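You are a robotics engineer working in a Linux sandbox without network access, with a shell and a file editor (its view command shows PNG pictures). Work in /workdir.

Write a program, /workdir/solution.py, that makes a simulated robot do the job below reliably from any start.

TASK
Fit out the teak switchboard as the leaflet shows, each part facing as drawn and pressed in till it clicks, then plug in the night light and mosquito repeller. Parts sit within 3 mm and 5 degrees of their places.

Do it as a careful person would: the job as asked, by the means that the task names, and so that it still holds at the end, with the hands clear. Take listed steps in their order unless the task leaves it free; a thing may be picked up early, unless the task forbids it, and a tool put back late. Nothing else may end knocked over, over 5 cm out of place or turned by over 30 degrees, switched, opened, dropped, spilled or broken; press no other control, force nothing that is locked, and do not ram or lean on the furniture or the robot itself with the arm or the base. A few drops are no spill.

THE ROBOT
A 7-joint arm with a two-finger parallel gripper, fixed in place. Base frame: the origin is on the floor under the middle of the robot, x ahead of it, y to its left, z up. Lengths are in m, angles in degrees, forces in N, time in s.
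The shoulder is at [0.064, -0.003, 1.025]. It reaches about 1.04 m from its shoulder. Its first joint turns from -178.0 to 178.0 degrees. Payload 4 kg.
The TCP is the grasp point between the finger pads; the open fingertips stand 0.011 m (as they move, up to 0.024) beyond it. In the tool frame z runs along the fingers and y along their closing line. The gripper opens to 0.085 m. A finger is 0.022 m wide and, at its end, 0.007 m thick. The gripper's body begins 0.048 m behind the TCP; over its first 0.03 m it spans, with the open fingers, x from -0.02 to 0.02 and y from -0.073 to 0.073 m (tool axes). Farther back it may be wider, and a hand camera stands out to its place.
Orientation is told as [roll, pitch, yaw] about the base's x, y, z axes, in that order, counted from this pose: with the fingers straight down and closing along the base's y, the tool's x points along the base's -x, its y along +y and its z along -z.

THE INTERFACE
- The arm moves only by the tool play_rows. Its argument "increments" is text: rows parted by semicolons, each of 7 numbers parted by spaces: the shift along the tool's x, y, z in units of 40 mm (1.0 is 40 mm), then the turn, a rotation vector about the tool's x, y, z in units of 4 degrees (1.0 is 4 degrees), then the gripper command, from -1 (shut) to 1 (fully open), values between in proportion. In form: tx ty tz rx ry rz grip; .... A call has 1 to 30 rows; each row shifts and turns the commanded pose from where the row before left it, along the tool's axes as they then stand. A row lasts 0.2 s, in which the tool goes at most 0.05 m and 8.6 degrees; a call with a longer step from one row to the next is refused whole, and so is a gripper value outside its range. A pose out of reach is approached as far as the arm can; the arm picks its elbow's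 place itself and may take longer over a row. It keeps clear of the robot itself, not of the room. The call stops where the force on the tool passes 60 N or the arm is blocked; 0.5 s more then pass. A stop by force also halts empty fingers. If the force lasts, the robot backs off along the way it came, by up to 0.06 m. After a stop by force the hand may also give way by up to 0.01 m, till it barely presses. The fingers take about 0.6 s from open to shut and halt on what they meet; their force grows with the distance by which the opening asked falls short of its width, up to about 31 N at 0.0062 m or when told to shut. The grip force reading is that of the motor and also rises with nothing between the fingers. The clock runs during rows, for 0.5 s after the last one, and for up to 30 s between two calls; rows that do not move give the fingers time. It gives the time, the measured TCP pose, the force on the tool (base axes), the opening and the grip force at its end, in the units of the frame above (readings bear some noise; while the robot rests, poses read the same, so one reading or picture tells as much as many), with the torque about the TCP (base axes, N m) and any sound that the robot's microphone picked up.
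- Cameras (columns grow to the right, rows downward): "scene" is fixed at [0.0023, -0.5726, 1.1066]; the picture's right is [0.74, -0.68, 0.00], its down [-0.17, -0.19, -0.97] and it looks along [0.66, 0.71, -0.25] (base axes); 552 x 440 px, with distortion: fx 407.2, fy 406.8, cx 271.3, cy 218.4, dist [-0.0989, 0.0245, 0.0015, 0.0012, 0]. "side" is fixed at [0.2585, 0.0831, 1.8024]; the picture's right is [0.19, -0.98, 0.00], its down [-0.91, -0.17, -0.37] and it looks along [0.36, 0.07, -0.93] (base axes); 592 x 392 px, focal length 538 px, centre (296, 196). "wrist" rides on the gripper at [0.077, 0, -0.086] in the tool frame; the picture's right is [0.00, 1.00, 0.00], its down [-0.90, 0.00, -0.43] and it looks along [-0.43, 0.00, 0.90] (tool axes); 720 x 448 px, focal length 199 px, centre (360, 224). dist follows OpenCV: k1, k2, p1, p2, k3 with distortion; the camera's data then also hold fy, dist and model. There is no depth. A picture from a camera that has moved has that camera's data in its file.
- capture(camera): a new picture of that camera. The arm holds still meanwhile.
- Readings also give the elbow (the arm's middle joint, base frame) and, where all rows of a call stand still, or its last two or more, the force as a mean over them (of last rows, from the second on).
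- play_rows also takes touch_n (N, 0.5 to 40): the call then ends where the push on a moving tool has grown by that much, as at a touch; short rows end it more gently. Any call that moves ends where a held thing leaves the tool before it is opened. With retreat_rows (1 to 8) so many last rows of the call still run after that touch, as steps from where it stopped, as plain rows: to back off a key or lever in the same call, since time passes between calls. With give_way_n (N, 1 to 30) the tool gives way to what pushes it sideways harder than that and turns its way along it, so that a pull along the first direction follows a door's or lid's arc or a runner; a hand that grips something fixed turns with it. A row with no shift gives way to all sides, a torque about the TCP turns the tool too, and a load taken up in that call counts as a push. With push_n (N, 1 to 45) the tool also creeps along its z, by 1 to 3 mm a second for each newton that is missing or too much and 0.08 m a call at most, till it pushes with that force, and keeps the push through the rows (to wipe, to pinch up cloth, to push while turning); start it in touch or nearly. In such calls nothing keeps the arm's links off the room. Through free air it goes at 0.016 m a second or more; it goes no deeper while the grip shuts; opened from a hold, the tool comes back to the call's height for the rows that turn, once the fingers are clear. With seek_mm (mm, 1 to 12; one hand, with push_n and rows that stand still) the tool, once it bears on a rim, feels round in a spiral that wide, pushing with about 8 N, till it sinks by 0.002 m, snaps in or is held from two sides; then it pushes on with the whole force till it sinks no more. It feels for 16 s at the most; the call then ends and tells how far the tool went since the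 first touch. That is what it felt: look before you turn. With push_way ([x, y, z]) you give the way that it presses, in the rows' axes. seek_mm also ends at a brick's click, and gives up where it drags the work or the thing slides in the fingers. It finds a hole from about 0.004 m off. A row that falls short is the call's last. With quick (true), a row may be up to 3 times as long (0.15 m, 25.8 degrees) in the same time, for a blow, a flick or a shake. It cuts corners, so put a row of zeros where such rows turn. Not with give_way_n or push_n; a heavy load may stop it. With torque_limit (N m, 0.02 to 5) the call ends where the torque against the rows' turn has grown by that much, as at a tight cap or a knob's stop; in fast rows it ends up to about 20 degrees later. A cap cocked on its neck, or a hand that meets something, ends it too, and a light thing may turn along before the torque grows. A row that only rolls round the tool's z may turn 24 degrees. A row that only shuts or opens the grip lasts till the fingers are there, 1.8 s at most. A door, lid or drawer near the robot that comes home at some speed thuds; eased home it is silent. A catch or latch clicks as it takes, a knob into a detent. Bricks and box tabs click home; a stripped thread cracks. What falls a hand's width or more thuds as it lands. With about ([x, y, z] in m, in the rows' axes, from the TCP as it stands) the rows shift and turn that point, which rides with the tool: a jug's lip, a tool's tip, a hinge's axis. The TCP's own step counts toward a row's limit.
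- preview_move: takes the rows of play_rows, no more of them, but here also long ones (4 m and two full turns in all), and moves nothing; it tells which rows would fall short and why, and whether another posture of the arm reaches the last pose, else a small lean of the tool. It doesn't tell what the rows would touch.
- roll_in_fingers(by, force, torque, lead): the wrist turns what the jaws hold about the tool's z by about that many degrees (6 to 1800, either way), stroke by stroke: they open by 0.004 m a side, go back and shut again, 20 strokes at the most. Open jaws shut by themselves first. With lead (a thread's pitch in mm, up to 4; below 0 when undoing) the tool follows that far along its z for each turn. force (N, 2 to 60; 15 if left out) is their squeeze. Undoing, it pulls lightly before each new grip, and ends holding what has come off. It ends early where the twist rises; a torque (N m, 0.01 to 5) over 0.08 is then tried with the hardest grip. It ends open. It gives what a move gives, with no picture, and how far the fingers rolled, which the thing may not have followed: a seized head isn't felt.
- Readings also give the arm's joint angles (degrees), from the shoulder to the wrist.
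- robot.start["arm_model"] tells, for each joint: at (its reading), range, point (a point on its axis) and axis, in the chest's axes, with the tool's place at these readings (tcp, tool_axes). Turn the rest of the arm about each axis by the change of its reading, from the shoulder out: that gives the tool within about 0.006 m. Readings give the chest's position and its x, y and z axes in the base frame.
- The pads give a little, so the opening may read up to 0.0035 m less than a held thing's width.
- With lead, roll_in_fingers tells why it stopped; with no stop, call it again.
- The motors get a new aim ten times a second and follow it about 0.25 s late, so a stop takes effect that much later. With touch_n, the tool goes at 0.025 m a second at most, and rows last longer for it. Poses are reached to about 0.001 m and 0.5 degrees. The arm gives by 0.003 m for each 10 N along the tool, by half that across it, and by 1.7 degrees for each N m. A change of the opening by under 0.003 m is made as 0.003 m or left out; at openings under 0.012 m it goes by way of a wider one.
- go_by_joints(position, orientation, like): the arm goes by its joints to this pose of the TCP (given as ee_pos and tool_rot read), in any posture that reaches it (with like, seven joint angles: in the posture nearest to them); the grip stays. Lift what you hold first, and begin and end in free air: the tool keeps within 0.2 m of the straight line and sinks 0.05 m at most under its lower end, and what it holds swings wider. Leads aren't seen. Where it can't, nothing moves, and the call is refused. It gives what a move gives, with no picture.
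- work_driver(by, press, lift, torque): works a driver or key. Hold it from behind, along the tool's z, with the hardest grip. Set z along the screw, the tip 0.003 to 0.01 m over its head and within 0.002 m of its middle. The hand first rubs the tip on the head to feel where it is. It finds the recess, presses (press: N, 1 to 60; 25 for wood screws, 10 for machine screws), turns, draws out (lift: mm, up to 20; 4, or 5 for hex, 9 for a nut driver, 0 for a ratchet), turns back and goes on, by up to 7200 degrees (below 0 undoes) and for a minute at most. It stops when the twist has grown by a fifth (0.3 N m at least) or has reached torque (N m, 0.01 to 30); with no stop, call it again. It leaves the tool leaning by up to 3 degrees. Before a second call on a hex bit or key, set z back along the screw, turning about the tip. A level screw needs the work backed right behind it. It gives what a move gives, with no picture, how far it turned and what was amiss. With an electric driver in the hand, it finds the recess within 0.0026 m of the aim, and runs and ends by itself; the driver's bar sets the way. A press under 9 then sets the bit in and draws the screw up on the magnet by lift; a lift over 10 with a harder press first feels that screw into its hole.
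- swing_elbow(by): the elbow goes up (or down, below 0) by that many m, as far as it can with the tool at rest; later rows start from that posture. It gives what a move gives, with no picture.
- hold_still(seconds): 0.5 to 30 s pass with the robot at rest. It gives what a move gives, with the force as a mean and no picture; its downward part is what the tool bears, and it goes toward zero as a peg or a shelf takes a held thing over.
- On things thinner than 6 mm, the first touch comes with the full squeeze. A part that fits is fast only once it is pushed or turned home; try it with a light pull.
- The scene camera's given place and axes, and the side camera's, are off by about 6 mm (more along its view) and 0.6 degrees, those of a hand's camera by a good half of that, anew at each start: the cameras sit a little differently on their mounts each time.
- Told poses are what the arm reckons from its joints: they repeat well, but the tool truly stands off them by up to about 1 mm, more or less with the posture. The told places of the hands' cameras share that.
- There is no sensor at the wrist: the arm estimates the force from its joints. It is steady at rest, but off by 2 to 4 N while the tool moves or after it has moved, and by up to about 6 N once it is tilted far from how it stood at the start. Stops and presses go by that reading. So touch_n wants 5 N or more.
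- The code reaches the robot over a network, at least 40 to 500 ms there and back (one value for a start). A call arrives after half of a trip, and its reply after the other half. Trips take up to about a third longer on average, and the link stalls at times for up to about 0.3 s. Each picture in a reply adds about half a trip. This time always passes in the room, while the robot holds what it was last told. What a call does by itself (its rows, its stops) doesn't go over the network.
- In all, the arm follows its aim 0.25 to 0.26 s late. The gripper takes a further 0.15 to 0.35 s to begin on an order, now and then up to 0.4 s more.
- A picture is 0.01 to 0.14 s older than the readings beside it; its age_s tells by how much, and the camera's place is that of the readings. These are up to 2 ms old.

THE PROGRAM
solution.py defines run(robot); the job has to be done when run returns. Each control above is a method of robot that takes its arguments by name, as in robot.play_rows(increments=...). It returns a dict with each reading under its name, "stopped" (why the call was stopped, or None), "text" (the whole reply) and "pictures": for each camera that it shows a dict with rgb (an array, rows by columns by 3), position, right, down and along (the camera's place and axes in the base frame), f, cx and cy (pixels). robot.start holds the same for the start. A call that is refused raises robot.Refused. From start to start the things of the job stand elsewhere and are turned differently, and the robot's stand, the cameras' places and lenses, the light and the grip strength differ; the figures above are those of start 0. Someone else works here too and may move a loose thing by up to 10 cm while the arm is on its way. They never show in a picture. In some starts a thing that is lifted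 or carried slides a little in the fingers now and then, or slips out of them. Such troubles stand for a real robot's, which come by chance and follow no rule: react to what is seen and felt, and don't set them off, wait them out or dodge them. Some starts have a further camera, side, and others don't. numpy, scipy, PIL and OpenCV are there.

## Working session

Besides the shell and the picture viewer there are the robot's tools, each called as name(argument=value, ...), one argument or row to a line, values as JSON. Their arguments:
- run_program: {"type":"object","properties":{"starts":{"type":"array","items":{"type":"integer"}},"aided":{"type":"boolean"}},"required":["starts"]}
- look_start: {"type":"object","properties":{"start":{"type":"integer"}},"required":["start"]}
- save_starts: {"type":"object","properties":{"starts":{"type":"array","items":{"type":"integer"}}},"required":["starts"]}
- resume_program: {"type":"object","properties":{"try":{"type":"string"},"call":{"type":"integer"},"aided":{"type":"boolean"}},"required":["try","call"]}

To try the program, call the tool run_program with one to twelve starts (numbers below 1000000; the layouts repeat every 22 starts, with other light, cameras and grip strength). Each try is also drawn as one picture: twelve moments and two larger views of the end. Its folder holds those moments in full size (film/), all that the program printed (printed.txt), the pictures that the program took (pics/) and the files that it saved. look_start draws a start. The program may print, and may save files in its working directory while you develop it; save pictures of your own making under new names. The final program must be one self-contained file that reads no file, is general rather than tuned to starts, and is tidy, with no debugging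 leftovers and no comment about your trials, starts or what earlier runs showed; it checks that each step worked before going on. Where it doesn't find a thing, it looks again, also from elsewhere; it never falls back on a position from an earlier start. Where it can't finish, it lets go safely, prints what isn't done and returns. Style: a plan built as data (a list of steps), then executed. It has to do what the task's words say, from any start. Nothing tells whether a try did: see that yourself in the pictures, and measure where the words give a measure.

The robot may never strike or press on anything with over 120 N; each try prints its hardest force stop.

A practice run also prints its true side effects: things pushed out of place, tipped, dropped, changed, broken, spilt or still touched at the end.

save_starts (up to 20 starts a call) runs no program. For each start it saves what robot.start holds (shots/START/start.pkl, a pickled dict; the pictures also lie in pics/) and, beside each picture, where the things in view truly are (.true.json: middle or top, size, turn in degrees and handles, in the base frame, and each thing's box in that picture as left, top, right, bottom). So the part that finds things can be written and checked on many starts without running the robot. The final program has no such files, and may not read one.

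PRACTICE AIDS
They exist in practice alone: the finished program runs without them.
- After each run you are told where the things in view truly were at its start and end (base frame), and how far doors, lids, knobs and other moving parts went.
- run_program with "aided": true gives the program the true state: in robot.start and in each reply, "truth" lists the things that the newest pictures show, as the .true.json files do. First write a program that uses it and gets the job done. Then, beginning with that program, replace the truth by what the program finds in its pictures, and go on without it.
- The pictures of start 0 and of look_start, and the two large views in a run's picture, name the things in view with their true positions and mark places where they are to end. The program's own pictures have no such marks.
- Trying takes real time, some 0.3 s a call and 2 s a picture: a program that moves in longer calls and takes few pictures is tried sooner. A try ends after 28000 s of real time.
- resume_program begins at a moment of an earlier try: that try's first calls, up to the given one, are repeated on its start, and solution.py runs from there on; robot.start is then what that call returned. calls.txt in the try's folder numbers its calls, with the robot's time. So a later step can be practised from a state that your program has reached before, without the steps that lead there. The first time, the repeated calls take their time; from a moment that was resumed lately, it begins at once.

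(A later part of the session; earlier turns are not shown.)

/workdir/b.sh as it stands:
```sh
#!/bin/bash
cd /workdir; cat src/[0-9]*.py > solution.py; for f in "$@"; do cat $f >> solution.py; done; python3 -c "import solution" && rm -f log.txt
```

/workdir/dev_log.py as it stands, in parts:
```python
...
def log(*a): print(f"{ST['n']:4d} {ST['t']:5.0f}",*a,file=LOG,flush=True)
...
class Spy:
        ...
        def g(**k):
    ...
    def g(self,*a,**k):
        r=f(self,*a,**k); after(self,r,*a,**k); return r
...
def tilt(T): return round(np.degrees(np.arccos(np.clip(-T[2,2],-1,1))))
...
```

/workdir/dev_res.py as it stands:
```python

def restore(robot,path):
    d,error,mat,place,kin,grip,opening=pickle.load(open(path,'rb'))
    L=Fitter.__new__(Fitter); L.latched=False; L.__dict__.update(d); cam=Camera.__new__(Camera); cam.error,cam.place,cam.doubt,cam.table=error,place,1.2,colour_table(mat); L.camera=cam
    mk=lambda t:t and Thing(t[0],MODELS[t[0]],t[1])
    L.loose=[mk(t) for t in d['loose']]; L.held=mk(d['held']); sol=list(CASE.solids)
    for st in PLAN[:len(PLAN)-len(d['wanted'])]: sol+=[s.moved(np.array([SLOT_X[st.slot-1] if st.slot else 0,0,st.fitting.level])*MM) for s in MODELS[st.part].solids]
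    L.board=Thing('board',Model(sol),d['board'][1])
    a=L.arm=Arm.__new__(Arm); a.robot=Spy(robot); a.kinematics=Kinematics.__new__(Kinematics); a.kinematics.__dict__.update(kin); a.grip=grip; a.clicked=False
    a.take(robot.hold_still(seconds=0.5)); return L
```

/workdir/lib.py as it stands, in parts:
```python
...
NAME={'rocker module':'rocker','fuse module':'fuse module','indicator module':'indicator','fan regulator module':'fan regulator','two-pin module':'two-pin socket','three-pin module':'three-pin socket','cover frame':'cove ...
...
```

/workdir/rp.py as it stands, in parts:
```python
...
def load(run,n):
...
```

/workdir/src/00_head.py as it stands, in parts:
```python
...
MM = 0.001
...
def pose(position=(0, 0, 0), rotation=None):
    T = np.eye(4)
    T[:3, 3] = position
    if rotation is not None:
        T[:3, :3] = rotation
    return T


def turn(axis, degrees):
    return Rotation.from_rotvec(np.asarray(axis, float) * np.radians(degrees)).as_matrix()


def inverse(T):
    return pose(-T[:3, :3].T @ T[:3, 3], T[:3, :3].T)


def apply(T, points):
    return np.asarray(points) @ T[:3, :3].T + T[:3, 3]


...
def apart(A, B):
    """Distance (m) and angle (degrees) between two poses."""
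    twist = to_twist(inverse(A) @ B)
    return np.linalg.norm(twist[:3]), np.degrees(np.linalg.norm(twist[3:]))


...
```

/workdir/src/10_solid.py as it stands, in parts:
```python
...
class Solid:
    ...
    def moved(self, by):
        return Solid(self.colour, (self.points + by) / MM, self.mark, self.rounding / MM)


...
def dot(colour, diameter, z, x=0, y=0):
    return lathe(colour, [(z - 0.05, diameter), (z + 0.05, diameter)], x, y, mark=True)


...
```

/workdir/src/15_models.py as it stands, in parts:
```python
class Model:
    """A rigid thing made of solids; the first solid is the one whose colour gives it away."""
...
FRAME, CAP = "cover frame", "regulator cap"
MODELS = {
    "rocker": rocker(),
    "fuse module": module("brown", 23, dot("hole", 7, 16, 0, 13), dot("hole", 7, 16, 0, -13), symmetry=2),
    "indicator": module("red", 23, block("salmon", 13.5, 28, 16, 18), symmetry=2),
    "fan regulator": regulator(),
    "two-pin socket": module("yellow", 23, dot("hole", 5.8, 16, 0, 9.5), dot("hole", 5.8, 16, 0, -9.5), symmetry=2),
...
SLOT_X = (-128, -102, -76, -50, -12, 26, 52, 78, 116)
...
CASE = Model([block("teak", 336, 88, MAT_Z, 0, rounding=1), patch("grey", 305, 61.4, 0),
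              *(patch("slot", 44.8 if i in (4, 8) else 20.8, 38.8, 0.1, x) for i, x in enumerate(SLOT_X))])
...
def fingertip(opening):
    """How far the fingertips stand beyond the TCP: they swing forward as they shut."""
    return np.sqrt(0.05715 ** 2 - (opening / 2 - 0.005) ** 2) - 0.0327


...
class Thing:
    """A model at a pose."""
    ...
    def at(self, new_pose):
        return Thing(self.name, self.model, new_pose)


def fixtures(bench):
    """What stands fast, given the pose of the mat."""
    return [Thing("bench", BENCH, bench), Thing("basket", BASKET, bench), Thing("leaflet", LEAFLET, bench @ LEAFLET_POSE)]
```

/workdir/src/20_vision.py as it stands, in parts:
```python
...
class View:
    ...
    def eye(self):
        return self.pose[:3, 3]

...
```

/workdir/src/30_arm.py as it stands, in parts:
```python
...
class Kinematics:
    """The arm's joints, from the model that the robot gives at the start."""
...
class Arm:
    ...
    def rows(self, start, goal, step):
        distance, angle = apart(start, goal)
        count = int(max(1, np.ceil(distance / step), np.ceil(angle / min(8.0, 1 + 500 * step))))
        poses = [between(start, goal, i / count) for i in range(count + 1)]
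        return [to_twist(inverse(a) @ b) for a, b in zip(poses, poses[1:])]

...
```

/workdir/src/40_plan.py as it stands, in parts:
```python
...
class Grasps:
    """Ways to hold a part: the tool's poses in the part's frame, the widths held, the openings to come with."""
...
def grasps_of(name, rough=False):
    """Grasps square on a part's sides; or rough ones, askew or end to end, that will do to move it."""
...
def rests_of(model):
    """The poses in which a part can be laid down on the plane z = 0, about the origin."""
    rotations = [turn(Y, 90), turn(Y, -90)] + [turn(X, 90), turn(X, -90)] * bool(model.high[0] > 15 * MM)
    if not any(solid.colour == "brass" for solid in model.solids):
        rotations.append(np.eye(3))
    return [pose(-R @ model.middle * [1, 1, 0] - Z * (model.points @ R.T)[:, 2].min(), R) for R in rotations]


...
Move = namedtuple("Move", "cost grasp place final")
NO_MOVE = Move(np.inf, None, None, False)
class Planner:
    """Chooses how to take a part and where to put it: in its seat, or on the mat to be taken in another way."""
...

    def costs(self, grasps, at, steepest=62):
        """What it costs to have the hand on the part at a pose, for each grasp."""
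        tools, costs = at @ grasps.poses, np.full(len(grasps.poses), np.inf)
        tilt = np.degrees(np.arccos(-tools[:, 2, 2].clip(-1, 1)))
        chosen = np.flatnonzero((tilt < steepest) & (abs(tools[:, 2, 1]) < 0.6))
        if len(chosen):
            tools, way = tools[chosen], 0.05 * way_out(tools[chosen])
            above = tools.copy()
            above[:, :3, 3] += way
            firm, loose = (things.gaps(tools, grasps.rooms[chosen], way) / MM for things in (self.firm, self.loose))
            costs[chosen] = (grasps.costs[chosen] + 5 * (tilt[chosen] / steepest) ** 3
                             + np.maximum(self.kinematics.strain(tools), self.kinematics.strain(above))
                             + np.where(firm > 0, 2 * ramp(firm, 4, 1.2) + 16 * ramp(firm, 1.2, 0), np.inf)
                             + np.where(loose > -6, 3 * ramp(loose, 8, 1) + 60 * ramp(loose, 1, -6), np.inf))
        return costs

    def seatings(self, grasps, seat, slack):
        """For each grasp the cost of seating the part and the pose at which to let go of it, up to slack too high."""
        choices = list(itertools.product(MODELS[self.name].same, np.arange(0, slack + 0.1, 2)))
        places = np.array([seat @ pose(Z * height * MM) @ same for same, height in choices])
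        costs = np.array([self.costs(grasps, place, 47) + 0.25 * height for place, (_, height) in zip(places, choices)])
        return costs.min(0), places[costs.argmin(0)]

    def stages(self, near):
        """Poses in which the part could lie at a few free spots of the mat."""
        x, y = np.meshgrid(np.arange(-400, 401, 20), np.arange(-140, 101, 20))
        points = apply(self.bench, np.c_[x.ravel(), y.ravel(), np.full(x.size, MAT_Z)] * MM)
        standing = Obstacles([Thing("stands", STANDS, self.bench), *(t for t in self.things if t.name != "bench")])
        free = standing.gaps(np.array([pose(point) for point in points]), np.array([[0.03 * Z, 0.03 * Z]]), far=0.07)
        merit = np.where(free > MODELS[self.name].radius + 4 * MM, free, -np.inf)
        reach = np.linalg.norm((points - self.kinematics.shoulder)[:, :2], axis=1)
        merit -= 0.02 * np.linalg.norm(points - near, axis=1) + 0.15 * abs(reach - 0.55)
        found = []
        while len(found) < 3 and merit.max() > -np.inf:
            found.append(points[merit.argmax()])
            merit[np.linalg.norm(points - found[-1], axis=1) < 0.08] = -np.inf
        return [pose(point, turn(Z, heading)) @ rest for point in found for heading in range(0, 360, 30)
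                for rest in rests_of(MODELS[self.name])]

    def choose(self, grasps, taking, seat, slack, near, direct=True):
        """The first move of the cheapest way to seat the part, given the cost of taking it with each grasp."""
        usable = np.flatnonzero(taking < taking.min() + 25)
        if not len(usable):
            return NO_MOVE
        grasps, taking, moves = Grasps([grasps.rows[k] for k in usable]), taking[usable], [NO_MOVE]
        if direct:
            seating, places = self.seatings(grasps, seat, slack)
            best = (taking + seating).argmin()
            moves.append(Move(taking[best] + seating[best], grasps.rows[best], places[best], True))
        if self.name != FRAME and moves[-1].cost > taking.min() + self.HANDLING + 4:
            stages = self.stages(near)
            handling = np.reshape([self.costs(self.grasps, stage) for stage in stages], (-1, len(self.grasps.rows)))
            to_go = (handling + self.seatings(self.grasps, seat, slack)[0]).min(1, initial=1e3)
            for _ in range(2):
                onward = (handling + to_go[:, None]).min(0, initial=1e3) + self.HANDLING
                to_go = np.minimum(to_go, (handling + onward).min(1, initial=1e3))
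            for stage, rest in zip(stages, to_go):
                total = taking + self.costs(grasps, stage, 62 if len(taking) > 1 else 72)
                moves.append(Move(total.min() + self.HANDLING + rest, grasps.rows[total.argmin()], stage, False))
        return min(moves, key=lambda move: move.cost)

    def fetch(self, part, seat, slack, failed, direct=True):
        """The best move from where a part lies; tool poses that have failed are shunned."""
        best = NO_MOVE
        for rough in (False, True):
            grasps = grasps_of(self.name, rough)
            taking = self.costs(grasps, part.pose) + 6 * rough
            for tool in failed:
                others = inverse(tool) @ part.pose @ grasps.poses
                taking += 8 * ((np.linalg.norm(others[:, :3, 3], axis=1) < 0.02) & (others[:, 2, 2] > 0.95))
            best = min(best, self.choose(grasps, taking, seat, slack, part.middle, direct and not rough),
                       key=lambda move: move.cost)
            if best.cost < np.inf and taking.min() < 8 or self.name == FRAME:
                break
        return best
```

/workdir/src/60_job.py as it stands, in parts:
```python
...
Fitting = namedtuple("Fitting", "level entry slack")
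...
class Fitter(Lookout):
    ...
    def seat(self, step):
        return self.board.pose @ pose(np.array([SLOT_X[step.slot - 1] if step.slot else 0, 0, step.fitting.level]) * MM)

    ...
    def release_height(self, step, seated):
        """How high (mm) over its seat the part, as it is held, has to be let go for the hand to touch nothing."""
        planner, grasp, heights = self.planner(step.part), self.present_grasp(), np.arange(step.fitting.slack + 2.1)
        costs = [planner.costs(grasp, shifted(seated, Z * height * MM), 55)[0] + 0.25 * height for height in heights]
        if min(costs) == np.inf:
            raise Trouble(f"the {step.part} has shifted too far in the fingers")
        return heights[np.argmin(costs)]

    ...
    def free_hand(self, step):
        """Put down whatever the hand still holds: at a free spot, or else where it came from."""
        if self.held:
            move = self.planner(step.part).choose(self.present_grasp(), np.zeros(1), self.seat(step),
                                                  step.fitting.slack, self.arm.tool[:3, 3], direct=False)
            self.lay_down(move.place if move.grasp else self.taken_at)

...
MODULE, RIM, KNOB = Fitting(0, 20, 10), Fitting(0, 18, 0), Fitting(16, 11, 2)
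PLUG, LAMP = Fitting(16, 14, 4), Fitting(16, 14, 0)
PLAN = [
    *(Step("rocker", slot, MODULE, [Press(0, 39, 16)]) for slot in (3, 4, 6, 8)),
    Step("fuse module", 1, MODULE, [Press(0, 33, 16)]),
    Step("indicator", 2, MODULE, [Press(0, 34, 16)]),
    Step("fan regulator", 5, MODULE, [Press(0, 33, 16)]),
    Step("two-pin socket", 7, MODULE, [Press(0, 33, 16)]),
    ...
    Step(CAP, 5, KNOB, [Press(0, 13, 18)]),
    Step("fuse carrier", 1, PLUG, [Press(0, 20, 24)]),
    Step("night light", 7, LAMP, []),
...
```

resume_program(
  try="017_start22",
  call=756,
  aided=true,
)

```text
start 22: the program ran to its end; ended at 1730 s after 14 calls; force stops 0; side effects: sb carrier is still touched; picture: runs/018_start22/film.png
truly, at the start (base frame, m): rocker module middle [0.577, 0.415, 0.767], turned -90.0 degrees; rocker module middle [0.629, 0.472, 0.758], turned 129.0 degrees; rocker module middle [0.529, -0.127, 0.758], turned -148.0 degrees; rocker module middle [0.692, -0.165, 0.758], turned 134.0 degrees; fuse module middle [0.698, 0.397, 0.758], turned -46.0 degrees; indicator module middle [0.668, 0.344, 0.758], turned 64.0 degrees; fan regulator module middle [0.568, 0.505, 0.77], turned -96.0 degrees; two-pin module middle [0.633, -0.077, 0.758], turned 7.0 degrees; three-pin module middle [0.482, -0.02, 0.757], turned 102.0 degrees; cover frame middle [0.587, 0.14, 0.761], turned -90.0 degrees; porcelain fuse carrier middle [0.739, 0.52, 0.758], turned 1.0 degrees; regulator cap middle [0.597, -0.285, 0.756], turned -176.0 degrees; night light middle [0.759, -0.105, 0.782], turned -90.0 degrees; mosquito repeller middle [0.826, -0.269, 0.767], turned 14.0 degrees; teak switch case middle [0.717, 0.14, 0.769], turned -90.0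 degrees; switchboard work board middle [0.697, 0.14, 0.749], turned -90.0 degrees
truly, at the end (base frame, m): rocker module middle [0.717, 0.062, 0.791], turned -90.0 degrees; rocker module middle [0.717, 0.216, 0.791], turned -90.0 degrees; rocker module middle [0.717, 0.114, 0.791], turned -90.0 degrees; rocker module middle [0.717, 0.19, 0.791], turned -90.0 degrees; fuse module middle [0.717, 0.268, 0.789], turned 90.0 degrees; indicator module middle [0.717, 0.242, 0.79], turned -90.0 degrees; fan regulator module middle [0.717, 0.152, 0.794], turned -90.0 degrees; two-pin module middle [0.717, 0.088, 0.789], turned -90.0 degrees; three-pin module middle [0.717, 0.024, 0.789], turned -90.0 degrees; cover frame middle [0.717, 0.14, 0.797], turned 90.0 degrees; porcelain fuse carrier middle [0.576, 0.157, 0.808], turned -119.0 degrees; regulator cap middle [0.717, 0.152, 0.816], turned 99.0 degrees; night light middle [0.759, -0.105, 0.782], turned -90.0 degrees; mosquito repeller middle [0.826, -0.269, 0.767], turned 12.0 degrees; switchboard work board middle [0.697, 0.14, 0.749], turned -90.0 degrees; teak switch case middle [0.717, 0.14, 0.769], turned -90.0 degrees
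```

```bash
cd /workdir; cat runs/018_start22/log.txt | cut -c1-200
```

```text
   1     0 start [ 0.1 -0.4 20.8] [0.576, 0.157, 0.758] 102 [567.2 140.8 767.6] 62 0.0512 [2.2, -1.2, 3.0] 0.2
   3  1723 closed [ 0.3 -0.3 20.9] [0.576, 0.157, 0.758] 102 [567.1 140.7 767.5] 62 0.042 [2.2, -1.0, 3.0] 39.7
   5  1724 3 [ 0.  -0.2 21. ] [0.576, 0.157, 0.761] 102 [567.  140.8 770.8] 62 0.042 [3.0, -0.7, 2.3] 39.7
   7  1725 3 [-0.1 -0.2 21.1] [0.576, 0.157, 0.764] 102 [566.9 140.8 774. ] 62 0.042 [3.1, -0.6, 2.0] 39.7
   9  1726 6 [ 0.1 -0.1 21. ] [0.576, 0.157, 0.77] 102 [566.9 140.8 779.7] 62 0.042 [3.4, -0.9, 2.1] 40.0
  11  1728 10 [-0.  -0.8 20.9] [0.576, 0.157, 0.78] 102 [567.5 140.6 789.8] 62 0.042 [2.8, -1.0, 2.0] 40.1
  13  1730 28 [ 0.  -0.2 21. ] [0.576, 0.157, 0.808] 102 [567.  140.8 817.8] 62 0.042 [2.1, -0.2, 1.8] 39.2
```

```bash
cd /workdir && cat > dev_y.py <<'E'
def run(robot):
    L=restore(robot,'/workdir/runs/017_start22/st/0063.pkl'); a=L.arm
    def show(tag):
        r=a.robot.capture(camera='wrist'); t=[t for t in r['truth'] if t['name'].startswith('porc')][0]
        log(tag,apply(inverse(a.tool),t['centre'])*1e3,t['centre'],t['tilt'],a.tool[:3,3]*1e3,tilt(a.tool),a.opening,a.reading['contact_force'],a.reading['finger_force'])
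    show('start')
E
./b.sh dev_log.py dev_res.py dev_y.py
```

```text
(no output)
```

resume_program(
  try="017_start22",
  call=759,
  aided=true,
)

```text
start 22: the program ran to its end; ended at 1726 s after 2 calls; force stops 0; side effects: sb carrier is still touched; picture: runs/019_start22/film.png
truly, at the start (base frame, m): rocker module middle [0.577, 0.415, 0.767], turned -90.0 degrees; rocker module middle [0.629, 0.472, 0.758], turned 129.0 degrees; rocker module middle [0.529, -0.127, 0.758], turned -148.0 degrees; rocker module middle [0.692, -0.165, 0.758], turned 134.0 degrees; fuse module middle [0.698, 0.397, 0.758], turned -46.0 degrees; indicator module middle [0.668, 0.344, 0.758], turned 64.0 degrees; fan regulator module middle [0.568, 0.505, 0.77], turned -96.0 degrees; two-pin module middle [0.633, -0.077, 0.758], turned 7.0 degrees; three-pin module middle [0.482, -0.02, 0.757], turned 102.0 degrees; cover frame middle [0.587, 0.14, 0.761], turned -90.0 degrees; porcelain fuse carrier middle [0.739, 0.52, 0.758], turned 1.0 degrees; regulator cap middle [0.597, -0.285, 0.756], turned -176.0 degrees; night light middle [0.759, -0.105, 0.782], turned -90.0 degrees; mosquito repeller middle [0.826, -0.269, 0.767], turned 14.0 degrees; teak switch case middle [0.717, 0.14, 0.769], turned -90.0 degrees; switchboard work board middle [0.697, 0.14, 0.749], turned -90.0 degrees
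truly, at the end (base frame, m): rocker module middle [0.717, 0.062, 0.791], turned -90.0 degrees; rocker module middle [0.717, 0.216, 0.791], turned -90.0 degrees; rocker module middle [0.717, 0.114, 0.791], turned -90.0 degrees; rocker module middle [0.717, 0.19, 0.791], turned -90.0 degrees; fuse module middle [0.717, 0.268, 0.789], turned 90.0 degrees; indicator module middle [0.717, 0.242, 0.79], turned -90.0 degrees; fan regulator module middle [0.717, 0.152, 0.794], turned -90.0 degrees; two-pin module middle [0.717, 0.088, 0.789], turned -90.0 degrees; three-pin module middle [0.717, 0.024, 0.789], turned -90.0 degrees; cover frame middle [0.717, 0.14, 0.797], turned 90.0 degrees; porcelain fuse carrier middle [0.576, 0.158, 0.823], turned -119.0 degrees; regulator cap middle [0.717, 0.152, 0.816], turned 99.0 degrees; night light middle [0.759, -0.105, 0.782], turned -90.0 degrees; mosquito repeller middle [0.826, -0.269, 0.767], turned 12.0 degrees; switchboard work board middle [0.697, 0.14, 0.749], turned -90.0 degrees; teak switch case middle [0.717, 0.14, 0.769], turned -90.0 degrees
```

```bash
cd /workdir; cat runs/019_start22/log.txt | cut -c1-200
```

```text
   1     0 start [ 0.8 -0.9 21. ] [0.576, 0.158, 0.823] 102 [567.4 141.1 832.1] 62 0.042 [4.4, 0.3, 2.6] 39.3
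```

```bash
cd /workdir; cat t20.py; python3 - <<'E'
import glob,json,collections
C=collections.defaultdict(collections.Counter)
for s in range(22):
    T={}
    for f in glob.glob(f'shots/{s}/pics/*.true.json'):
        for t in json.load(open(f))['things']: T[(t['name'],tuple(t['centre']))]=t
    for t in T.values(): C[t['name']][t['tilt']]+=1
for k,v in C.items(): print(k,dict(v))
E
```

```text
from lib import *
G=pickle.load(open('gt.pkl','rb'))
ORDER=[('rocker',3,0,10),('rocker',4,0,10),('rocker',6,0,10),('rocker',8,0,10),('fuse module',1,0,10),('indicator',2,0,10),('fan regulator',5,0,10),('two-pin socket',7,0,10),('three-pin socket',9,0,10),('cover frame',0,0,0),('regulator cap',5,16,4),('fuse carrier',1,16,6),('night light',7,16,6),('mosquito repeller',9,16,6)]
if len(sys.argv)<2:
  for n in MODELS:
    for r in (False,True): t=time.time(); g=grasps_of(n,r); print(n,len(g.poses),round(time.time()-t,2),np.unique((g.widths*1e3).round()).astype(int),g.costs.min().round(1))
for run in sys.argv[1:]:
    st=int(run.split('start')[1])%22; kin=Kinematics(pickle.load(open(f'shots/{st}/start.pkl','rb')))
    B=pickle.load(open(f'runs/{run}/cal.pkl','rb'))[0]
    loose=[Thing(n,MODELS[n],P) for n,P,g,t in G[run]]+[Thing('cover frame',MODELS['cover frame'],B@pose([0,-0.13,-0.036]))]
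    firm=[Thing('case',CASE,B),*fixtures(B)]; print('\n',run)
    for name,slot,level,slack in ORDER:
        th=[t for t in loose if t.name==name][0]; loose.remove(th); seat=B@pose(np.array([SLOT_X[slot-1] if slot else 0,0,level])*MM); out=''; t0=time.time()
        if name=='regulator cap': th=right_end_up(th,[])
        for k in range(5):
            p=Planner(kin,name,B,firm,loose); m=p.fetch(th,seat,slack,[])
            if m.grasp is None: out+=f' FAIL at {(apply(inverse(B),th.middle)*1e3).round()}'; break
            tl=lambda T: round(np.degrees(np.arccos(-(T@m.grasp[0])[2,2].clip(-1,1))))
            out+=f' [{m.cost:.0f} t{np.degrees(np.arccos(th.pose[2,2].clip(-1,1))):.0f} w{m.grasp[1]*1e3:.0f} c{m.grasp[3]:.1f} y{abs(m.grasp[0][:3,1]).round(1)} {tl(th.pose)}>{tl(m.place)}'.replace('y[0. 1. 0.] ','')+(f' rel {(inverse(seat)@m.place)[2,3]*1e3:.0f}]' if m.final else ']')
            th=th.at(m.place)
            if m.final: break
        print(f'{name[:8]:8} {time.time()-t0:3.0f}s',out); firm.append(th.at(seat))
rocker module {0: 15, 90: 64, 81: 1, 75: 2, 101: 1, 175: 2, 96: 1, 100: 1, 67: 1}
fuse module {85: 22}
indicator module {85: 18, 0: 4}
fan regulator module {0: 22}
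two-pin module {85: 11, 81: 1, 93: 1, 103: 1, 65: 1, 0: 2, 64: 1, 114: 1, 78: 1, 90: 1, 89: 1}
three-pin module {79: 3, 0: 17, 17: 1, 18: 1}
cover frame {0: 22}
porcelain fuse carrier {102: 22}
regulator cap {0: 20, 90: 1, 87: 1}
night light {0: 15, 83: 5, 105: 1, 108: 1}
mosquito repeller {90: 21, 5: 1}
teak switch case {0: 15}
switchboard work board {0: 15}
```

```bash
cd /workdir && export OMP_NUM_THREADS=1 OPENBLAS_NUM_THREADS=1 && cat > ed.py <<'E'
def sub(f,a,b,c=1):
    import glob
    f=glob.glob(f'/workdir/src/{f}_*.py')[0] if f.isdigit() else f
    s=open(f).read(); assert s.count(a)>=1,(f,a); open(f,'w').write(s.replace(a,b) if c==0 else s.replace(a,b,c))
def block(f,start,end,new):
    import glob
    f=glob.glob(f'/workdir/src/{f}_*.py')[0]
    s=open(f).read(); i=s.index(start); j=s.index(end,i+1) if end else len(s); open(f,'w').write(s[:i]+new+s[j:])
E
python3 - <<'E'
from ed import *
block('40','def rests_of','def way_out','''def rests_of(model):
    """The poses in which a part comes to rest on the plane z = 0, about the origin."""
    centre = np.average([s.middle for s in model.solids], axis=0, weights=[s.half.prod() for s in model.solids])
    rotations = [max((turn(axis, tilt) for tilt in range(72, 109)), key=lambda R: ((model.points - centre) @ R[2]).min())
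                 for axis in [Y, -Y] + [X, -X] * bool(model.high[0] > 15 * MM)]
    if not any(solid.colour == "brass" for solid in model.solids):
        rotations.append(np.eye(3))
    return [pose(-R @ model.middle * [1, 1, 0] - Z * (model.points @ R[2]).min(), R) for R in rotations]


''')
E
cat > t27.py <<'E'
from lib import *
for n,m in MODELS.items(): print(n,[round(np.degrees(np.arccos(r[2,2]))) for r in rests_of(m)])
E
python3 t27.py; python3 - <<'E'
import pickle,numpy as np
G=pickle.load(open('/workdir/gt.pkl','rb')); print(list(G))
import json
print(json.load(open('/workdir/shots/1/pics/000_scene.true.json'))['things'][-4:])
E
```

```text
rocker [86, 86, 0]
fuse module [86, 86, 0]
indicator [86, 86, 0]
fan regulator [86, 86, 80, 80, 0]
two-pin socket [86, 86, 0]
three-pin socket [86, 86, 80, 80, 0]
cover frame [72, 72, 90, 90, 0]
regulator cap [90, 90, 0]
fuse carrier [102, 102]
night light [82, 82, 100, 100]
mosquito repeller [90, 90, 90, 90]
['006_start11', '006_start8', '009_start22', '009_start23', '009_start24', '009_start25', '009_start26', '009_start27', '009_start28', '009_start29', '009_start30', '009_start31', '009_start32']
[{'name': 'night light', 'centre': [0.445, 0.034, 0.749], 'size': [0.033, 0.04, 0.066], 'yaw': 156.0, 'tilt': 83, 'foot_top_z': [0.729, 0.77], 'box': [316, 235, 339, 252]}, {'name': 'mosquito repeller', 'centre': [0.658, -0.185, 0.767], 'size': [0.04, 0.042, 0.05], 'yaw': -73.0, 'tilt': 90, 'foot_top_z': [0.747, 0.787], 'box': [276, 199, 291, 212]}, {'name': 'teak switch case', 'centre': [0.667, 0.19, 0.769], 'size': [0.336, 0.088, 0.044], 'yaw': -90.0, 'tilt': 0, 'foot_top_z': [0.747, 0.791], 'box': [169, 215, 266, 280]}, {'name': 'switchboard work board', 'centre': [0.647, 0.19, 0.749], 'size': [0.88, 0.34, 0.028], 'yaw': -90.0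, 'tilt': 0, 'foot_top_z': [0.735, 0.763], 'box': [69, 201, 345, 366]}]
```

```bash
cd /workdir && export OMP_NUM_THREADS=1 OPENBLAS_NUM_THREADS=1 && python3 - <<'E'
from ed import *
sub('40','''    def costs(self, grasps, at, steepest=62):
        """What it costs to have the hand on the part at a pose, for each grasp."""''','''    def costs(self, grasps, at, steep=62, leeway=5):
        """What it costs to have the hand on the part at a pose, for each grasp; the hand may lean only so far."""''')
sub('40','(tilt < steepest)','(tilt < steep + leeway)')
sub('40','/ steepest)','/ steep)')
sub('40','def seatings(self, grasps, seat, slack):','def seatings(self, grasps, seat, slack, leeway=7):')
sub('40','''        costs = np.array([self.costs(grasps, place, 47) + 0.25 * height for place, (_, height) in zip(places, choices)])
''','''        costs = np.array([self.costs(grasps, place, 47, leeway) + 0.25 * up for place, (_, up) in zip(places, choices)])
''')
block('40','    def choose(','    def fetch(','''    def choose(self, grasps, taking, seat, slack, now, direct=True):
        """The first move of the cheapest way to seat the part from its pose, given the cost of each grasp on it."""
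        usable = np.flatnonzero(taking < taking.min() + 25)
        if not len(usable):
            return NO_MOVE
        grasps, taking, moves = Grasps([grasps.rows[k] for k in usable]), taking[usable], [NO_MOVE]
        if direct:
            seating, places = self.seatings(grasps, seat, slack)
            best = (taking + seating).argmin()
            moves.append(Move(taking[best] + seating[best], grasps.rows[best], places[best], True))
        if self.name != FRAME and moves[-1].cost > taking.min() + self.HANDLING + 4:
            stages = [stage for stage in self.stages(now[:3, 3])
                      if min(np.dot(apart(now @ same, stage), [500, 1]) for same in MODELS[self.name].same) > 25]
            handling = np.reshape([self.costs(self.grasps, stage, leeway=0) for stage in stages], (-1, len(self.grasps.rows)))
            to_go = (handling + self.seatings(self.grasps, seat, slack, leeway=3)[0]).min(1, initial=1e3)
            for _ in range(2):
                onward = (handling + to_go[:, None]).min(0, initial=1e3) + self.HANDLING
                to_go = np.minimum(to_go, (handling + onward).min(1, initial=1e3))
            for stage, rest in zip(stages, to_go):
                total = taking + self.costs(grasps, stage, leeway=0 if len(taking) > 1 else 15)
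                moves.append(Move(total.min() + self.HANDLING + rest, grasps.rows[total.argmin()], stage, False))
        return min(moves, key=lambda move: move.cost)

''')
sub('40','seat, slack, part.middle, direct','seat, slack, part.pose, direct')
sub('60','step.fitting.slack, self.arm.tool[:3, 3], direct=False)','step.fitting.slack, self.arm.tool @ self.held.pose, direct=False)')
sub('60','Z * height * MM), 55)[0]','Z * height * MM), 47, 18)[0]')
E
cat > t28.py <<'E'
from lib import *
rng=np.random.default_rng(0)
for s in map(int,sys.argv[1:]):
    T={}
    for f in glob.glob(f'shots/{s}/pics/*.true.json'):
        for t in json.load(open(f))['things']: T[t['name']]=t
    fr=T['cover frame']; B=pose(fr['centre'],turn(Z,fr['yaw']))@pose([0,0.13,0.03])
    kin=Kinematics(pickle.load(open(f'shots/{s}/start.pkl','rb'))); loose=[]
    for k in ('porcelain fuse carrier','night light','mosquito repeller'):
        t=T[k]; m=MODELS[NAME[k]]; R=np.eye(3)
        if t['tilt']>20:
            rs=[r for r in rests_of(m) if abs(np.degrees(np.arccos(r[2,2]))-t['tilt'])<9]; R=turn(Z,rng.uniform(0,360))@rs[rng.integers(len(rs))][:3,:3]
        else: R=turn(Z,t['yaw'])
        loose.append(Thing(NAME[k],m,pose(t['centre']-R@m.middle,R)))
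    sol=list(CASE.solids); out=''; t0=time.time()
    for st in PLAN:
        by=np.array([SLOT_X[st.slot-1] if st.slot else 0,0,st.fitting.level])*MM; seat=B@pose(by)
        for th in [t for t in loose if t.name==st.part]:
            loose.remove(th); out+=' | '+st.part[:3]
            for k in range(5):
                m=Planner(kin,st.part,B,[Thing('board',Model(sol),B),*fixtures(B)],loose).fetch(th,seat,st.fitting.slack,[])
                if m.grasp is None: out+=f' FAIL'; break
                tl=lambda T: round(np.degrees(np.arccos(-(T@m.grasp[0])[2,2].clip(-1,1))))
                out+=f' [{m.cost:.0f} w{m.grasp[1]*1e3:.0f} c{m.grasp[3]:.0f} {tl(th.pose)}>{tl(m.place)}'+(f' r{(inverse(seat)@m.place)[2,3]*1e3:.0f}]' if m.final else ']')
                th=th.at(m.place)
                if m.final: break
        sol+=[q.moved(by) for q in MODELS[st.part].solids]
    print(s,f'{time.time()-t0:.0f}s',out,flush=True)
E
python3 t28.py 0 1 2 3 4 5 6 7 8 9 10 > /tmp/a.txt & python3 t28.py 11 12 13 14 15 16 17 18 19 20 21 > /tmp/b.txt; wait; cat /tmp/a.txt /tmp/b.txt
```

```text
0 10s  | fus [1016 w42 c3 28>28] [21 w42 c4 62>40 r4] | nig [1 w40 c0 0>0 r0] | mos [7 w42 c1 50>40 r0]
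1 10s  | fus FAIL | nig [17 w40 c0 18>18] [7 w40 c1 52>30 r0] | mos [24 w40 c1 0>0] [11 w40 c1 40>50 r0]
2 16s  | fus [1027 w42 c5 22>22] [21 w42 c4 62>40 r4] | nig [31 w42 c4 14>14] [7 w40 c1 52>30 r0] | mos [14 w40 c1 60>30 r0]
3 11s  | fus [1015 w42 c3 12>12] [21 w42 c4 62>40 r4] | nig [8 w40 c1 52>30 r0] | mos [18 w42 c1 10>10] [7 w42 c1 60>30 r0]
4 11s  | fus [1014 w42 c3 18>18] [21 w42 c4 62>40 r4] | nig [0 w40 c0 0>0 r0] | mos [17 w42 c1 0>0] [7 w42 c1 60>30 r0]
5 14s  | fus [35 w42 c3 18>18] [21 w42 c4 62>40 r4] | nig [3 w40 c0 10>10 r0] | mos [32 w47 c5 24>24] [7 w42 c1 60>30 r0]
6 8s  | fus [1018 w42 c4 2>2] [21 w42 c4 62>40 r4] | nig [16 w40 c0 2>2] [7 w40 c1 52>30 r0] | mos [11 w42 c2 50>40 r0]
7 35s  | fus [35 w42 c3 18>18] [21 w42 c4 62>40 r4] | nig [1 w40 c0 0>0 r0] | mos [1009 w40 c0 20>20] [1009 w40 c0 0>0] [1009 w40 c0 0>0] [1009 w40 c0 0>0] [1009 w40 c0 0>0]
8 18s  | fus [1014 w42 c3 8>8] [21 w42 c4 62>40 r4] | nig [10 w40 c1 42>40 r0] | mos [22 w40 c1 20>20] [11 w40 c1 60>30 r0]
9 30s  | fus [1025 w43 c4 17>17] [21 w42 c4 62>40 r4] | nig [0 w40 c0 0>0 r0] | mos [1011 w40 c0 30>30] [1009 w40 c0 0>0] [1009 w40 c0 0>0] [1009 w40 c0 0>0] [1009 w40 c0 0>0]
10 27s  | fus [20 w42 c4 62>40 r4] | nig [0 w40 c0 0>0 r0] | mos [1009 w40 c0 20>20] [1009 w40 c0 0>0] [1009 w40 c0 0>0] [1009 w40 c0 0>0] [1009 w40 c0 0>0]
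11 9s  | fus [1014 w42 c3 18>18] [21 w42 c4 62>40 r4] | nig [0 w40 c0 0>0 r0] | mos [7 w42 c1 60>30 r0]
12 32s  | fus [35 w42 c3 8>8] [21 w42 c4 62>40 r4] | nig [1009 w24 c1 0>0] [1009 w24 c0 10>10] [1009 w24 c0 10>10] [1009 w24 c0 10>10] [1009 w24 c0 10>10] | mos [22 w40 c0 10>10] [13 w40 c1 60>30 r0]
13 22s  | fus [1014 w42 c3 2>2] [21 w42 c4 62>40 r4] | nig [1009 w24 c1 0>0] [1009 w24 c0 10>10] [1009 w24 c0 10>10] [1009 w24 c0 10>10] [1009 w24 c0 10>10] | mos [11 w40 c1 40>50 r0]
14 14s  | fus [1023 w44 c4 12>12] [21 w42 c4 62>40 r4] | nig [0 w40 c0 0>0 r0] | mos [16 w42 c0 10>10] [7 w42 c1 60>30 r0]
15 11s  | fus [35 w42 c3 18>18] [21 w42 c4 62>40 r4] | nig [0 w40 c0 0>0 r0] | mos [23 w40 c1 0>0] [11 w40 c1 40>50 r0]
16 7s  | fus [36 w42 c3 28>28] [21 w42 c4 62>40 r4] | nig [0 w40 c0 0>0 r0] | mos [1 w42 c0 0>0 r0]
17 10s  | fus [35 w42 c3 18>18] [21 w42 c4 62>40 r4] | nig [0 w40 c0 0>0 r0] | mos [18 w42 c1 0>0] [7 w42 c1 60>30 r0]
18 12s  | fus [1014 w42 c3 18>18] [21 w42 c4 62>40 r4] | nig [0 w40 c0 0>0 r0] | mos [21 w40 c0 10>10] [11 w40 c1 40>50 r0]
19 7s  | fus [37 w42 c3 28>28] [21 w42 c4 62>40 r4] | nig [0 w40 c0 0>0 r0] | mos [8 w42 c1 60>30 r0]
20 30s  | fus [1015 w42 c3 28>28] [21 w42 c4 62>40 r4] | nig [0 w40 c0 0>0 r0] | mos [1009 w40 c0 10>10] [1009 w40 c0 0>0] [1009 w40 c0 0>0] [1009 w40 c0 0>0] [1009 w40 c0 0>0]
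21 10s  | fus [35 w42 c3 8>8] [21 w42 c4 62>40 r4] | nig [0 w40 c0 0>0 r0] | mos [22 w40 c0 20>20] [11 w40 c1 40>50 r0]
```

```bash
cd /workdir && export OMP_NUM_THREADS=1 OPENBLAS_NUM_THREADS=1 && cat > t29.py <<'E'
from lib import *
s=0; kin=Kinematics(pickle.load(open(f'shots/{s}/start.pkl','rb'))); B=pose([.667,.14,.791],turn(Z,-90))
sol=list(CASE.solids)
for st in PLAN[:11]: sol+=[q.moved(np.array([SLOT_X[st.slot-1] if st.slot else 0,0,st.fitting.level])*MM) for q in MODELS[st.part].solids]
P=Planner(kin,'fuse carrier',B,[Thing('board',Model(sol),B),*fixtures(B)],[]); g=P.grasps; seat=B@pose([-.128,0,.016])
rest=rests_of(MODELS['fuse carrier'])[0]; rest=rest[0] if isinstance(rest,tuple) else rest
take=np.min([P.costs(g,B@pose([-.25,-.1,-.044],turn(Z,h))@rest) for h in range(0,360,30)],axis=0)
ang=np.degrees(np.arccos(-g.poses[:,2,2])).round()
for k in np.flatnonzero(np.isfinite(take)&(ang<62)&(abs(g.poses[:,1,1])>.9)):
    cs=[min(P.costs(Grasps([g.rows[k]]),seat@pose(Z*h*MM)@T,47,14)[0] for T in MODELS['fuse carrier'].same) for h in (0,2,4,6,8)]
    tip=apply(g.poses[k],Z*fingertip(g.widths[k]))*1e3
    if min(cs)<99: print(ang[k],'w',round(g.widths[k]*1e3),'tip',tip.round(1),'c',g.costs[k].round(1),'take',take[k].round(1),np.round(cs,1))
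E
python3 t29.py
```

```text
40.0 w 42 tip [0.5 0.  4. ] c 4.7 take 23.1 [ inf  inf 13.2  8.6  7.8]
50.0 w 42 tip [-0.8  0.   4.6] c 4.1 take 8.6 [ inf  inf 25.2 11.4 10.1]
50.0 w 42 tip [0.9 0.  3.2] c 3.6 take 17.7 [ inf  inf  inf 16.9 10.5]
40.0 w 42 tip [-5.2  0.   0.9] c 4.1 take 9.1 [ inf  inf  inf 18.   8.7]
40.0 w 42 tip [-3.8  0.  -0.8] c 3.6 take 8.6 [ inf  inf  inf  inf 16.6]
40.0 w 42 tip [-0.6  0.   4.8] c 4.1 take 11.0 [inf inf 8.8 7.4 7.2]
40.0 w 42 tip [0.8 0.  3.1] c 3.6 take 22.3 [ inf  inf 24.5  8.1  6.7]
```

```bash
cd /workdir && export OMP_NUM_THREADS=1 OPENBLAS_NUM_THREADS=1 && python3 - <<'E'
from ed import *
block('40','def rests_of','def way_out','''@cache
def rests_of(name):
    """The ways to lay a part on the plane z = 0, about the origin: the pose to let go in and the pose it then takes."""
    model = MODELS[name]
    centre = np.average([s.middle for s in model.solids], axis=0, weights=[s.half.prod() for s in model.solids])
    broad, pins = bool(model.high[0] > 18 * MM), sum(solid.colour == "brass" for solid in model.solids)
    lying = [max((turn(axis, tilt) for tilt in range(72, 109)), key=lambda R: ((model.points - centre) @ R[2]).min())
             for axis in [Y, -Y] + [X, -X] * broad]
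    pairs = [(R, R) for R in lying + [np.eye(3)] * (pins != 2)]
    pairs += [(R @ turn(Z, by), R) for R in lying for by in (-57, 57)] * (pins == 2)
    return [[pose(-R @ model.middle * [1, 1, 0] - Z * (model.points @ R[2]).min(), R) for R in pair] for pair in pairs]


''')
sub('40','"""Poses in which the part could lie at a few free spots of the mat."""','"""Ways to lay the part down at a few free spots of the mat, each as a pair of poses like those of rests_of."""')
sub('40','''for heading in range(0, 360, 30)
                for rest in rests_of(MODELS[self.name])]''','''for heading in range(0, 360, 30)
                for rest in np.array(rests_of(self.name))]''')
sub('40','''            stages = [stage for stage in self.stages(now[:3, 3])
                      if min(np.dot(apart(now @ same, stage), [500, 1]) for same in MODELS[self.name].same) > 25]
            handling = np.reshape([self.costs(self.grasps, stage, leeway=0) for stage in stages], (-1, len(self.grasps.rows)))
            to_go = (handling + self.seatings(self.grasps, seat, slack, leeway=3)[0]).min(1, initial=1e3)
            for _ in range(2):
                onward = (handling + to_go[:, None]).min(0, initial=1e3) + self.HANDLING
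                to_go = np.minimum(to_go, (handling + onward).min(1, initial=1e3))
            for stage, rest in zip(stages, to_go):
                total = taking + self.costs(grasps, stage, leeway=0 if len(taking) > 1 else 15)
                moves.append(Move(total.min() + self.HANDLING + rest, grasps.rows[total.argmin()], stage, False))
''','''            stages = [(place, rest) for place, rest in self.stages(now[:3, 3])
                      if min(np.dot(apart(now @ same, rest), [500, 1]) for same in MODELS[self.name].same) > 25]
            laying, retaking = np.zeros((2, len(stages), len(self.grasps.rows)))
            for k, (place, rest) in enumerate(stages):
                retaking[k] = self.costs(self.grasps, rest, leeway=1)
                laying[k] = retaking[k] if np.allclose(place, rest) else self.costs(self.grasps, place, leeway=1)
            to_go = (retaking + self.seatings(self.grasps, seat, slack, leeway=4)[0]).min(1, initial=1e3)
            for _ in range(2):
                onward = (laying + to_go[:, None]).min(0, initial=1e3) + self.HANDLING
                to_go = np.minimum(to_go, (retaking + onward).min(1, initial=1e3))
            for (place, rest), later in zip(stages, to_go):
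                total = taking + self.costs(grasps, place, leeway=1 if len(taking) > 1 else 15)
                toppling = 3 * (not np.allclose(place, rest))
                moves.append(Move(total.min() + self.HANDLING + toppling + later, grasps.rows[total.argmin()], place, False))
''')
sub('60','PLUG, LAMP = Fitting(16, 14, 4), Fitting(16, 14, 0)','FUSE, LAMP, PLUG = Fitting(16, 14, 8), Fitting(16, 14, 0), Fitting(16, 14, 4)')
sub('60','"fuse carrier", 1, PLUG','"fuse carrier", 1, FUSE')
sub('t28.py',"rs=[r for r in rests_of(m) if","rs=[r for r in [pose(rotation=turn(a,s*t['tilt'])) for s in (1,-1) for a in ([X] if t['tilt']>103 else [X,Y] if t['tilt']==90 else [Y])] if")
sub('t28.py',"th=th.at(m.place)\n","""th=th.at(m.place)
                if not m.final:
                    pl,rs=min(rests_of(st.part),key=lambda p:np.linalg.norm(p[0][2]-[0,0,0,p[0][2,3]]-m.place[2]*[1,1,1,0])); th=th.at(m.place@inverse(pl)@rs); out+=f'{np.degrees(np.arccos(rs[2,2])):.0f}'+'T'*(not np.allclose(pl,rs))
""")
E
python3 t28.py 0 1 2 3 4 5 6 7 8 9 10 > /tmp/a.txt & python3 t28.py 11 12 13 14 15 16 17 18 19 20 21 > /tmp/b.txt; wait; cat /tmp/a.txt /tmp/b.txt
```

```text
0 37s  | fus [35 w42 c3 28>28]102 [20 w42 c4 62>40 r8] | nig [1 w40 c0 0>0 r0] | mos [17 w42 c0 30>30]90 [7 w42 c1 60>30 r0]
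1 15s  | fus FAIL | nig [17 w40 c0 17>18]82 [7 w40 c1 52>30 r0] | mos [16 w42 c0 10>10]90 [7 w42 c1 60>30 r0]
2 33s  | fus [47 w42 c5 22>22]102 [20 w42 c4 62>40 r8] | nig [31 w42 c4 14>14]82 [7 w40 c1 52>30 r0] | mos [10 w42 c2 50>40 r0]
3 36s  | fus [35 w42 c3 12>12]102 [20 w42 c4 62>40 r8] | nig [9 w40 c1 43>40 r0] | mos [22 w40 c0 10>10]90 [13 w40 c0 50>40]0 [0 w42 c0 0>0 r2]
4 31s  | fus [34 w42 c3 18>18]102 [20 w42 c4 62>40 r8] | nig [0 w40 c0 0>0 r0] | mos [14 w42 c1 40>50]0 [0 w42 c0 0>0 r2]
5 42s  | fus [34 w42 c3 18>18]102 [20 w42 c4 62>40 r8] | nig [3 w40 c0 10>10 r0] | mos [23 w40 c0 30>30]90 [13 w40 c0 50>40]0 [0 w42 c0 0>0 r2]
6 41s  | fus [38 w42 c4 2>2]102 [20 w42 c4 62>40 r8] | nig [16 w40 c0 3>2]82 [7 w40 c1 52>30 r0] | mos [18 w42 c1 10>10]90 [7 w42 c1 60>30 r0]
7 40s  | fus [34 w42 c3 18>18]102 [20 w42 c4 62>40 r8] | nig [1 w40 c0 0>0 r0] | mos [21 w40 c0 20>20]90 [12 w40 c1 40>50 r0]
8 55s  | fus [33 w42 c3 8>8]102 [19 w42 c4 62>40 r8] | nig [10 w40 c1 43>40 r0] | mos [37 w47 c5 24>24]90 [13 w42 c0 50>40]0 [0 w42 c0 0>0 r2]
9 34s  | fus [45 w43 c4 17>17]102 [20 w42 c4 62>40 r8] | nig [0 w40 c0 0>0 r0] | mos [22 w40 c0 30>30]90 [11 w40 c1 40>50 r0]
10 15s  | fus [19 w42 c4 62>40 r6] | nig [0 w40 c0 0>0 r0] | mos [11 w40 c1 40>50 r0]
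11 32s  | fus [34 w42 c3 18>18]102 [20 w42 c4 62>40 r8] | nig [0 w40 c0 0>0 r0] | mos [17 w42 c1 10>10]90 [7 w42 c1 60>30 r0]
12 40s  | fus [34 w42 c3 8>8]102 [20 w42 c4 62>40 r8] | nig [21 w24 c1 15>34]82T [7 w40 c1 52>30 r0] | mos [16 w42 c0 20>20]90 [7 w42 c1 60>30 r0]
13 30s  | fus [34 w42 c3 2>2]102 [20 w42 c4 62>40 r8] | nig [21 w24 c1 18>34]82T [7 w40 c1 52>30 r0] | mos [7 w42 c1 60>30 r0]
14 30s  | fus [42 w44 c4 12>12]102 [20 w42 c4 62>40 r8] | nig [0 w40 c0 0>0 r0] | mos [14 w40 c0 50>40]0 [0 w42 c0 0>0 r2]
15 32s  | fus [34 w42 c3 18>18]102 [20 w42 c4 62>40 r8] | nig [0 w40 c0 0>0 r0] | mos [16 w42 c0 10>10]90 [7 w42 c1 60>30 r0]
16 24s  | fus [35 w42 c3 28>28]102 [20 w42 c4 62>40 r8] | nig [0 w40 c0 0>0 r0] | mos [1 w42 c0 0>0 r0]
17 38s  | fus [34 w42 c3 18>18]102 [20 w42 c4 62>40 r8] | nig [0 w40 c0 0>0 r0] | mos [23 w40 c1 0>0]90 [13 w40 c0 50>40]0 [0 w42 c0 0>0 r2]
18 30s  | fus [33 w42 c3 18>18]102 [19 w42 c4 62>40 r8] | nig [0 w40 c0 0>0 r0] | mos [18 w42 c1 20>20]90 [7 w42 c1 60>30 r0]
19 42s  | fus [36 w42 c3 28>28]102 [20 w42 c4 62>40 r8] | nig [0 w40 c0 0>0 r0] | mos [16 w42 c0 10>10]90 [7 w42 c1 60>30 r0]
20 58s  | fus [35 w42 c3 28>28]102 [20 w42 c4 62>40 r8] | nig [0 w40 c0 0>0 r0] | mos [20 w40 c0 10>10]90 [11 w40 c1 40>50 r0]
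21 41s  | fus [33 w42 c3 8>8]102 [19 w42 c4 62>40 r8] | nig [0 w40 c0 0>0 r0] | mos [30 w50 c4 15>15]90 [7 w42 c1 60>30 r0]
```

```bash
cd /workdir && export OMP_NUM_THREADS=1 OPENBLAS_NUM_THREADS=1 && cat > t30.py <<'E'
from lib import *
for s in range(22):
    T={}
    for f in glob.glob(f'shots/{s}/pics/*.true.json'):
        for t in json.load(open(f))['things']: T[t['name']]=t
    fr=T['cover frame']; B=pose(fr['centre'],turn(Z,fr['yaw']))@pose([0,0.13,0.03])
    kin=Kinematics(pickle.load(open(f'shots/{s}/start.pkl','rb'))); out=''
    sol=list(CASE.solids)
    for st in PLAN[:11]: sol+=[q.moved(np.array([SLOT_X[st.slot-1] if st.slot else 0,0,st.fitting.level])*MM) for q in MODELS[st.part].solids]
    for k in ('porcelain fuse carrier','mosquito repeller'):
        t=T[k]; m=MODELS[NAME[k]]; P=Planner(kin,NAME[k],B,[Thing('board',Model(sol),B),*fixtures(B)],[]); out+=f" | {(apply(inverse(B),t['centre'])*1e3).round()[:2]} y{t['yaw']-fr['yaw']:4.0f} "
        for h in range(0,180,30) if k[0]=='p' else range(0,180,45):
          for hh in (h,h+180):
            R=turn(Z,t['yaw']+hh)@turn(Y,t['tilt']); at=pose(t['centre']-R@m.middle,R)
            c=min(P.costs(grasps_of(NAME[k],r),at).min()+6*r for r in (0,1)); out+=f'{c:3.0f}' if c<99 else '  -'
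          out+=','
    print(f'{s:2}',out)
E
python3 t30.py
```

```text
 0  | [-380.   22.] y  91   4  4,  4  4,  4  4, 10 12, 13 13, 13 16, | [409. 109.] y 104   1  1, 11 11,  2  3,  1  1,
 1  | [-212.   37.] y 180   4  4,  - 19, 13  -, 11  -, 14  -, 18  6, | [375.  -9.] y  17   1  1,  1  0,  0  0,  0  0,
 2  | [-315.   56.] y 202   3  4, 11 11, 11 13, 11 13,  3  3,  3  3, | [391.  75.] y  59   0  0,  1  1,  1  0,  0  0,
 3  | [-230.   97.] y 137  12 13, 13 11,  5  6,  3  3,  3  3,  3  3, | [378.  77.] y   8   0  0,  0  0,  1  1,  1  1,
 4  | [-144.  102.] y -69   3  3,  4  4,  5  5, 11 11,  4  5,  3  3, | [317.  -8.] y 246   0  0,  0  1,  1  1,  1  1,
 5  | [-347.   32.] y 229  11 11,  4  3,  3  3,  3  3,  4  4, 11 12, | [408.  85.] y 215   1  1,  1  1, 11 11, 11 11,
 6  | [-203.   15.] y 160   3  3,  3  3,  6  5, 11  -, 11  -, 11 12, | [393.  32.] y -27   1  1,  0  0,  1  1,  1  1,
 7  | [-292.  -12.] y -85   3  3,  5  4, 11 13, 11 11, 11 11,  4  4, | [351. 115.] y  50   1  0,  1  0,  5  5, 11 11,
 8  | [-299.   87.] y -66   3  3,  3  3,  3  3, 11 11, 13 11,  3  3, | [380.   2.] y  59   2  1,  2  1, 11 11,  2  1,
 9  | [-308.   71.] y 166   3  3, 10 10, 11 13, 11  -,  5  6,  3  3, | [413.  69.] y 222   0  0,  0  0,  4  5,  2  2,
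10  | [-347.    1.] y -20   3  3,  3  3,  4  4,  3  3,  3  3,  3  3, | [348. 122.] y 144   1  1,  0  0,  0  0,  0  0,
11  | [-405.    8.] y 134   3  3,  3  3,  5  5, 12 12, 10 11,  3  3, | [477.   5.] y  -1   0  0,  0  0,  0  1,  0  0,
12  | [-224.    0.] y -61   5  4,  4  3,  5  4, 16 11, 17 11,  4  4, | [420.  14.] y -64   0  0, 10 11,  0  0,  0  0,
13  | [-299.   -5.] y  39   3  3,  3  3,  3  3, 11 11, 12 11,  3  3, | [413.  32.] y  44   0  0,  0  0,  1  1,  0  0,
14  | [-345.    9.] y 104   3  3,  3  3,  3  3,  3  4, 10 10,  3  3, | [328. 126.] y   4   0  0,  0  0,  0  0,  0  0,
15  | [-160.  128.] y  32  10 10,  3  4,  3  3,  3  3,  3  3,  5  6, | [326.  91.] y  66   1  1,  0  1,  1  1,  1  1,
16  | [-393.   -1.] y 121   3  3,  3  3,  3  3, 10 10, 10 10,  3  3, | [373.  16.] y 250   0  0,  0  0,  0  0,  0  0,
17  | [-189.  102.] y   2  11 11,  5  6,  4  3,  3  3,  3  3,  3  3, | [322.  -7.] y 248   0  0,  0  1,  1  1,  1  1,
18  | [-285.  129.] y 231   4  4,  3  3,  3  3,  3  3,  3  3, 10 10, | [392.  81.] y -82   1  1,  2  3,  0  0,  0  0,
19  | [-284.  114.] y 167   5  5, 13 13, 13 14,  4  5,  4  3,  4  3, | [334.  99.] y  -9  10 11,  1  1,  0  0,  1  1,
20  | [-311.   82.] y  23  13 13, 13 13, 10 12,  3  4,  3  4,  5  4, | [ 92. 119.] y 161   0  0,  0  0,  0  0,  0  0,
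21  | [-186.  129.] y  40   3  3,  3  3,  3  3,  3  3,  3  3,  4  4, | [356. 136.] y -75   0  0, 10 11,  1  0,  0  0,
```

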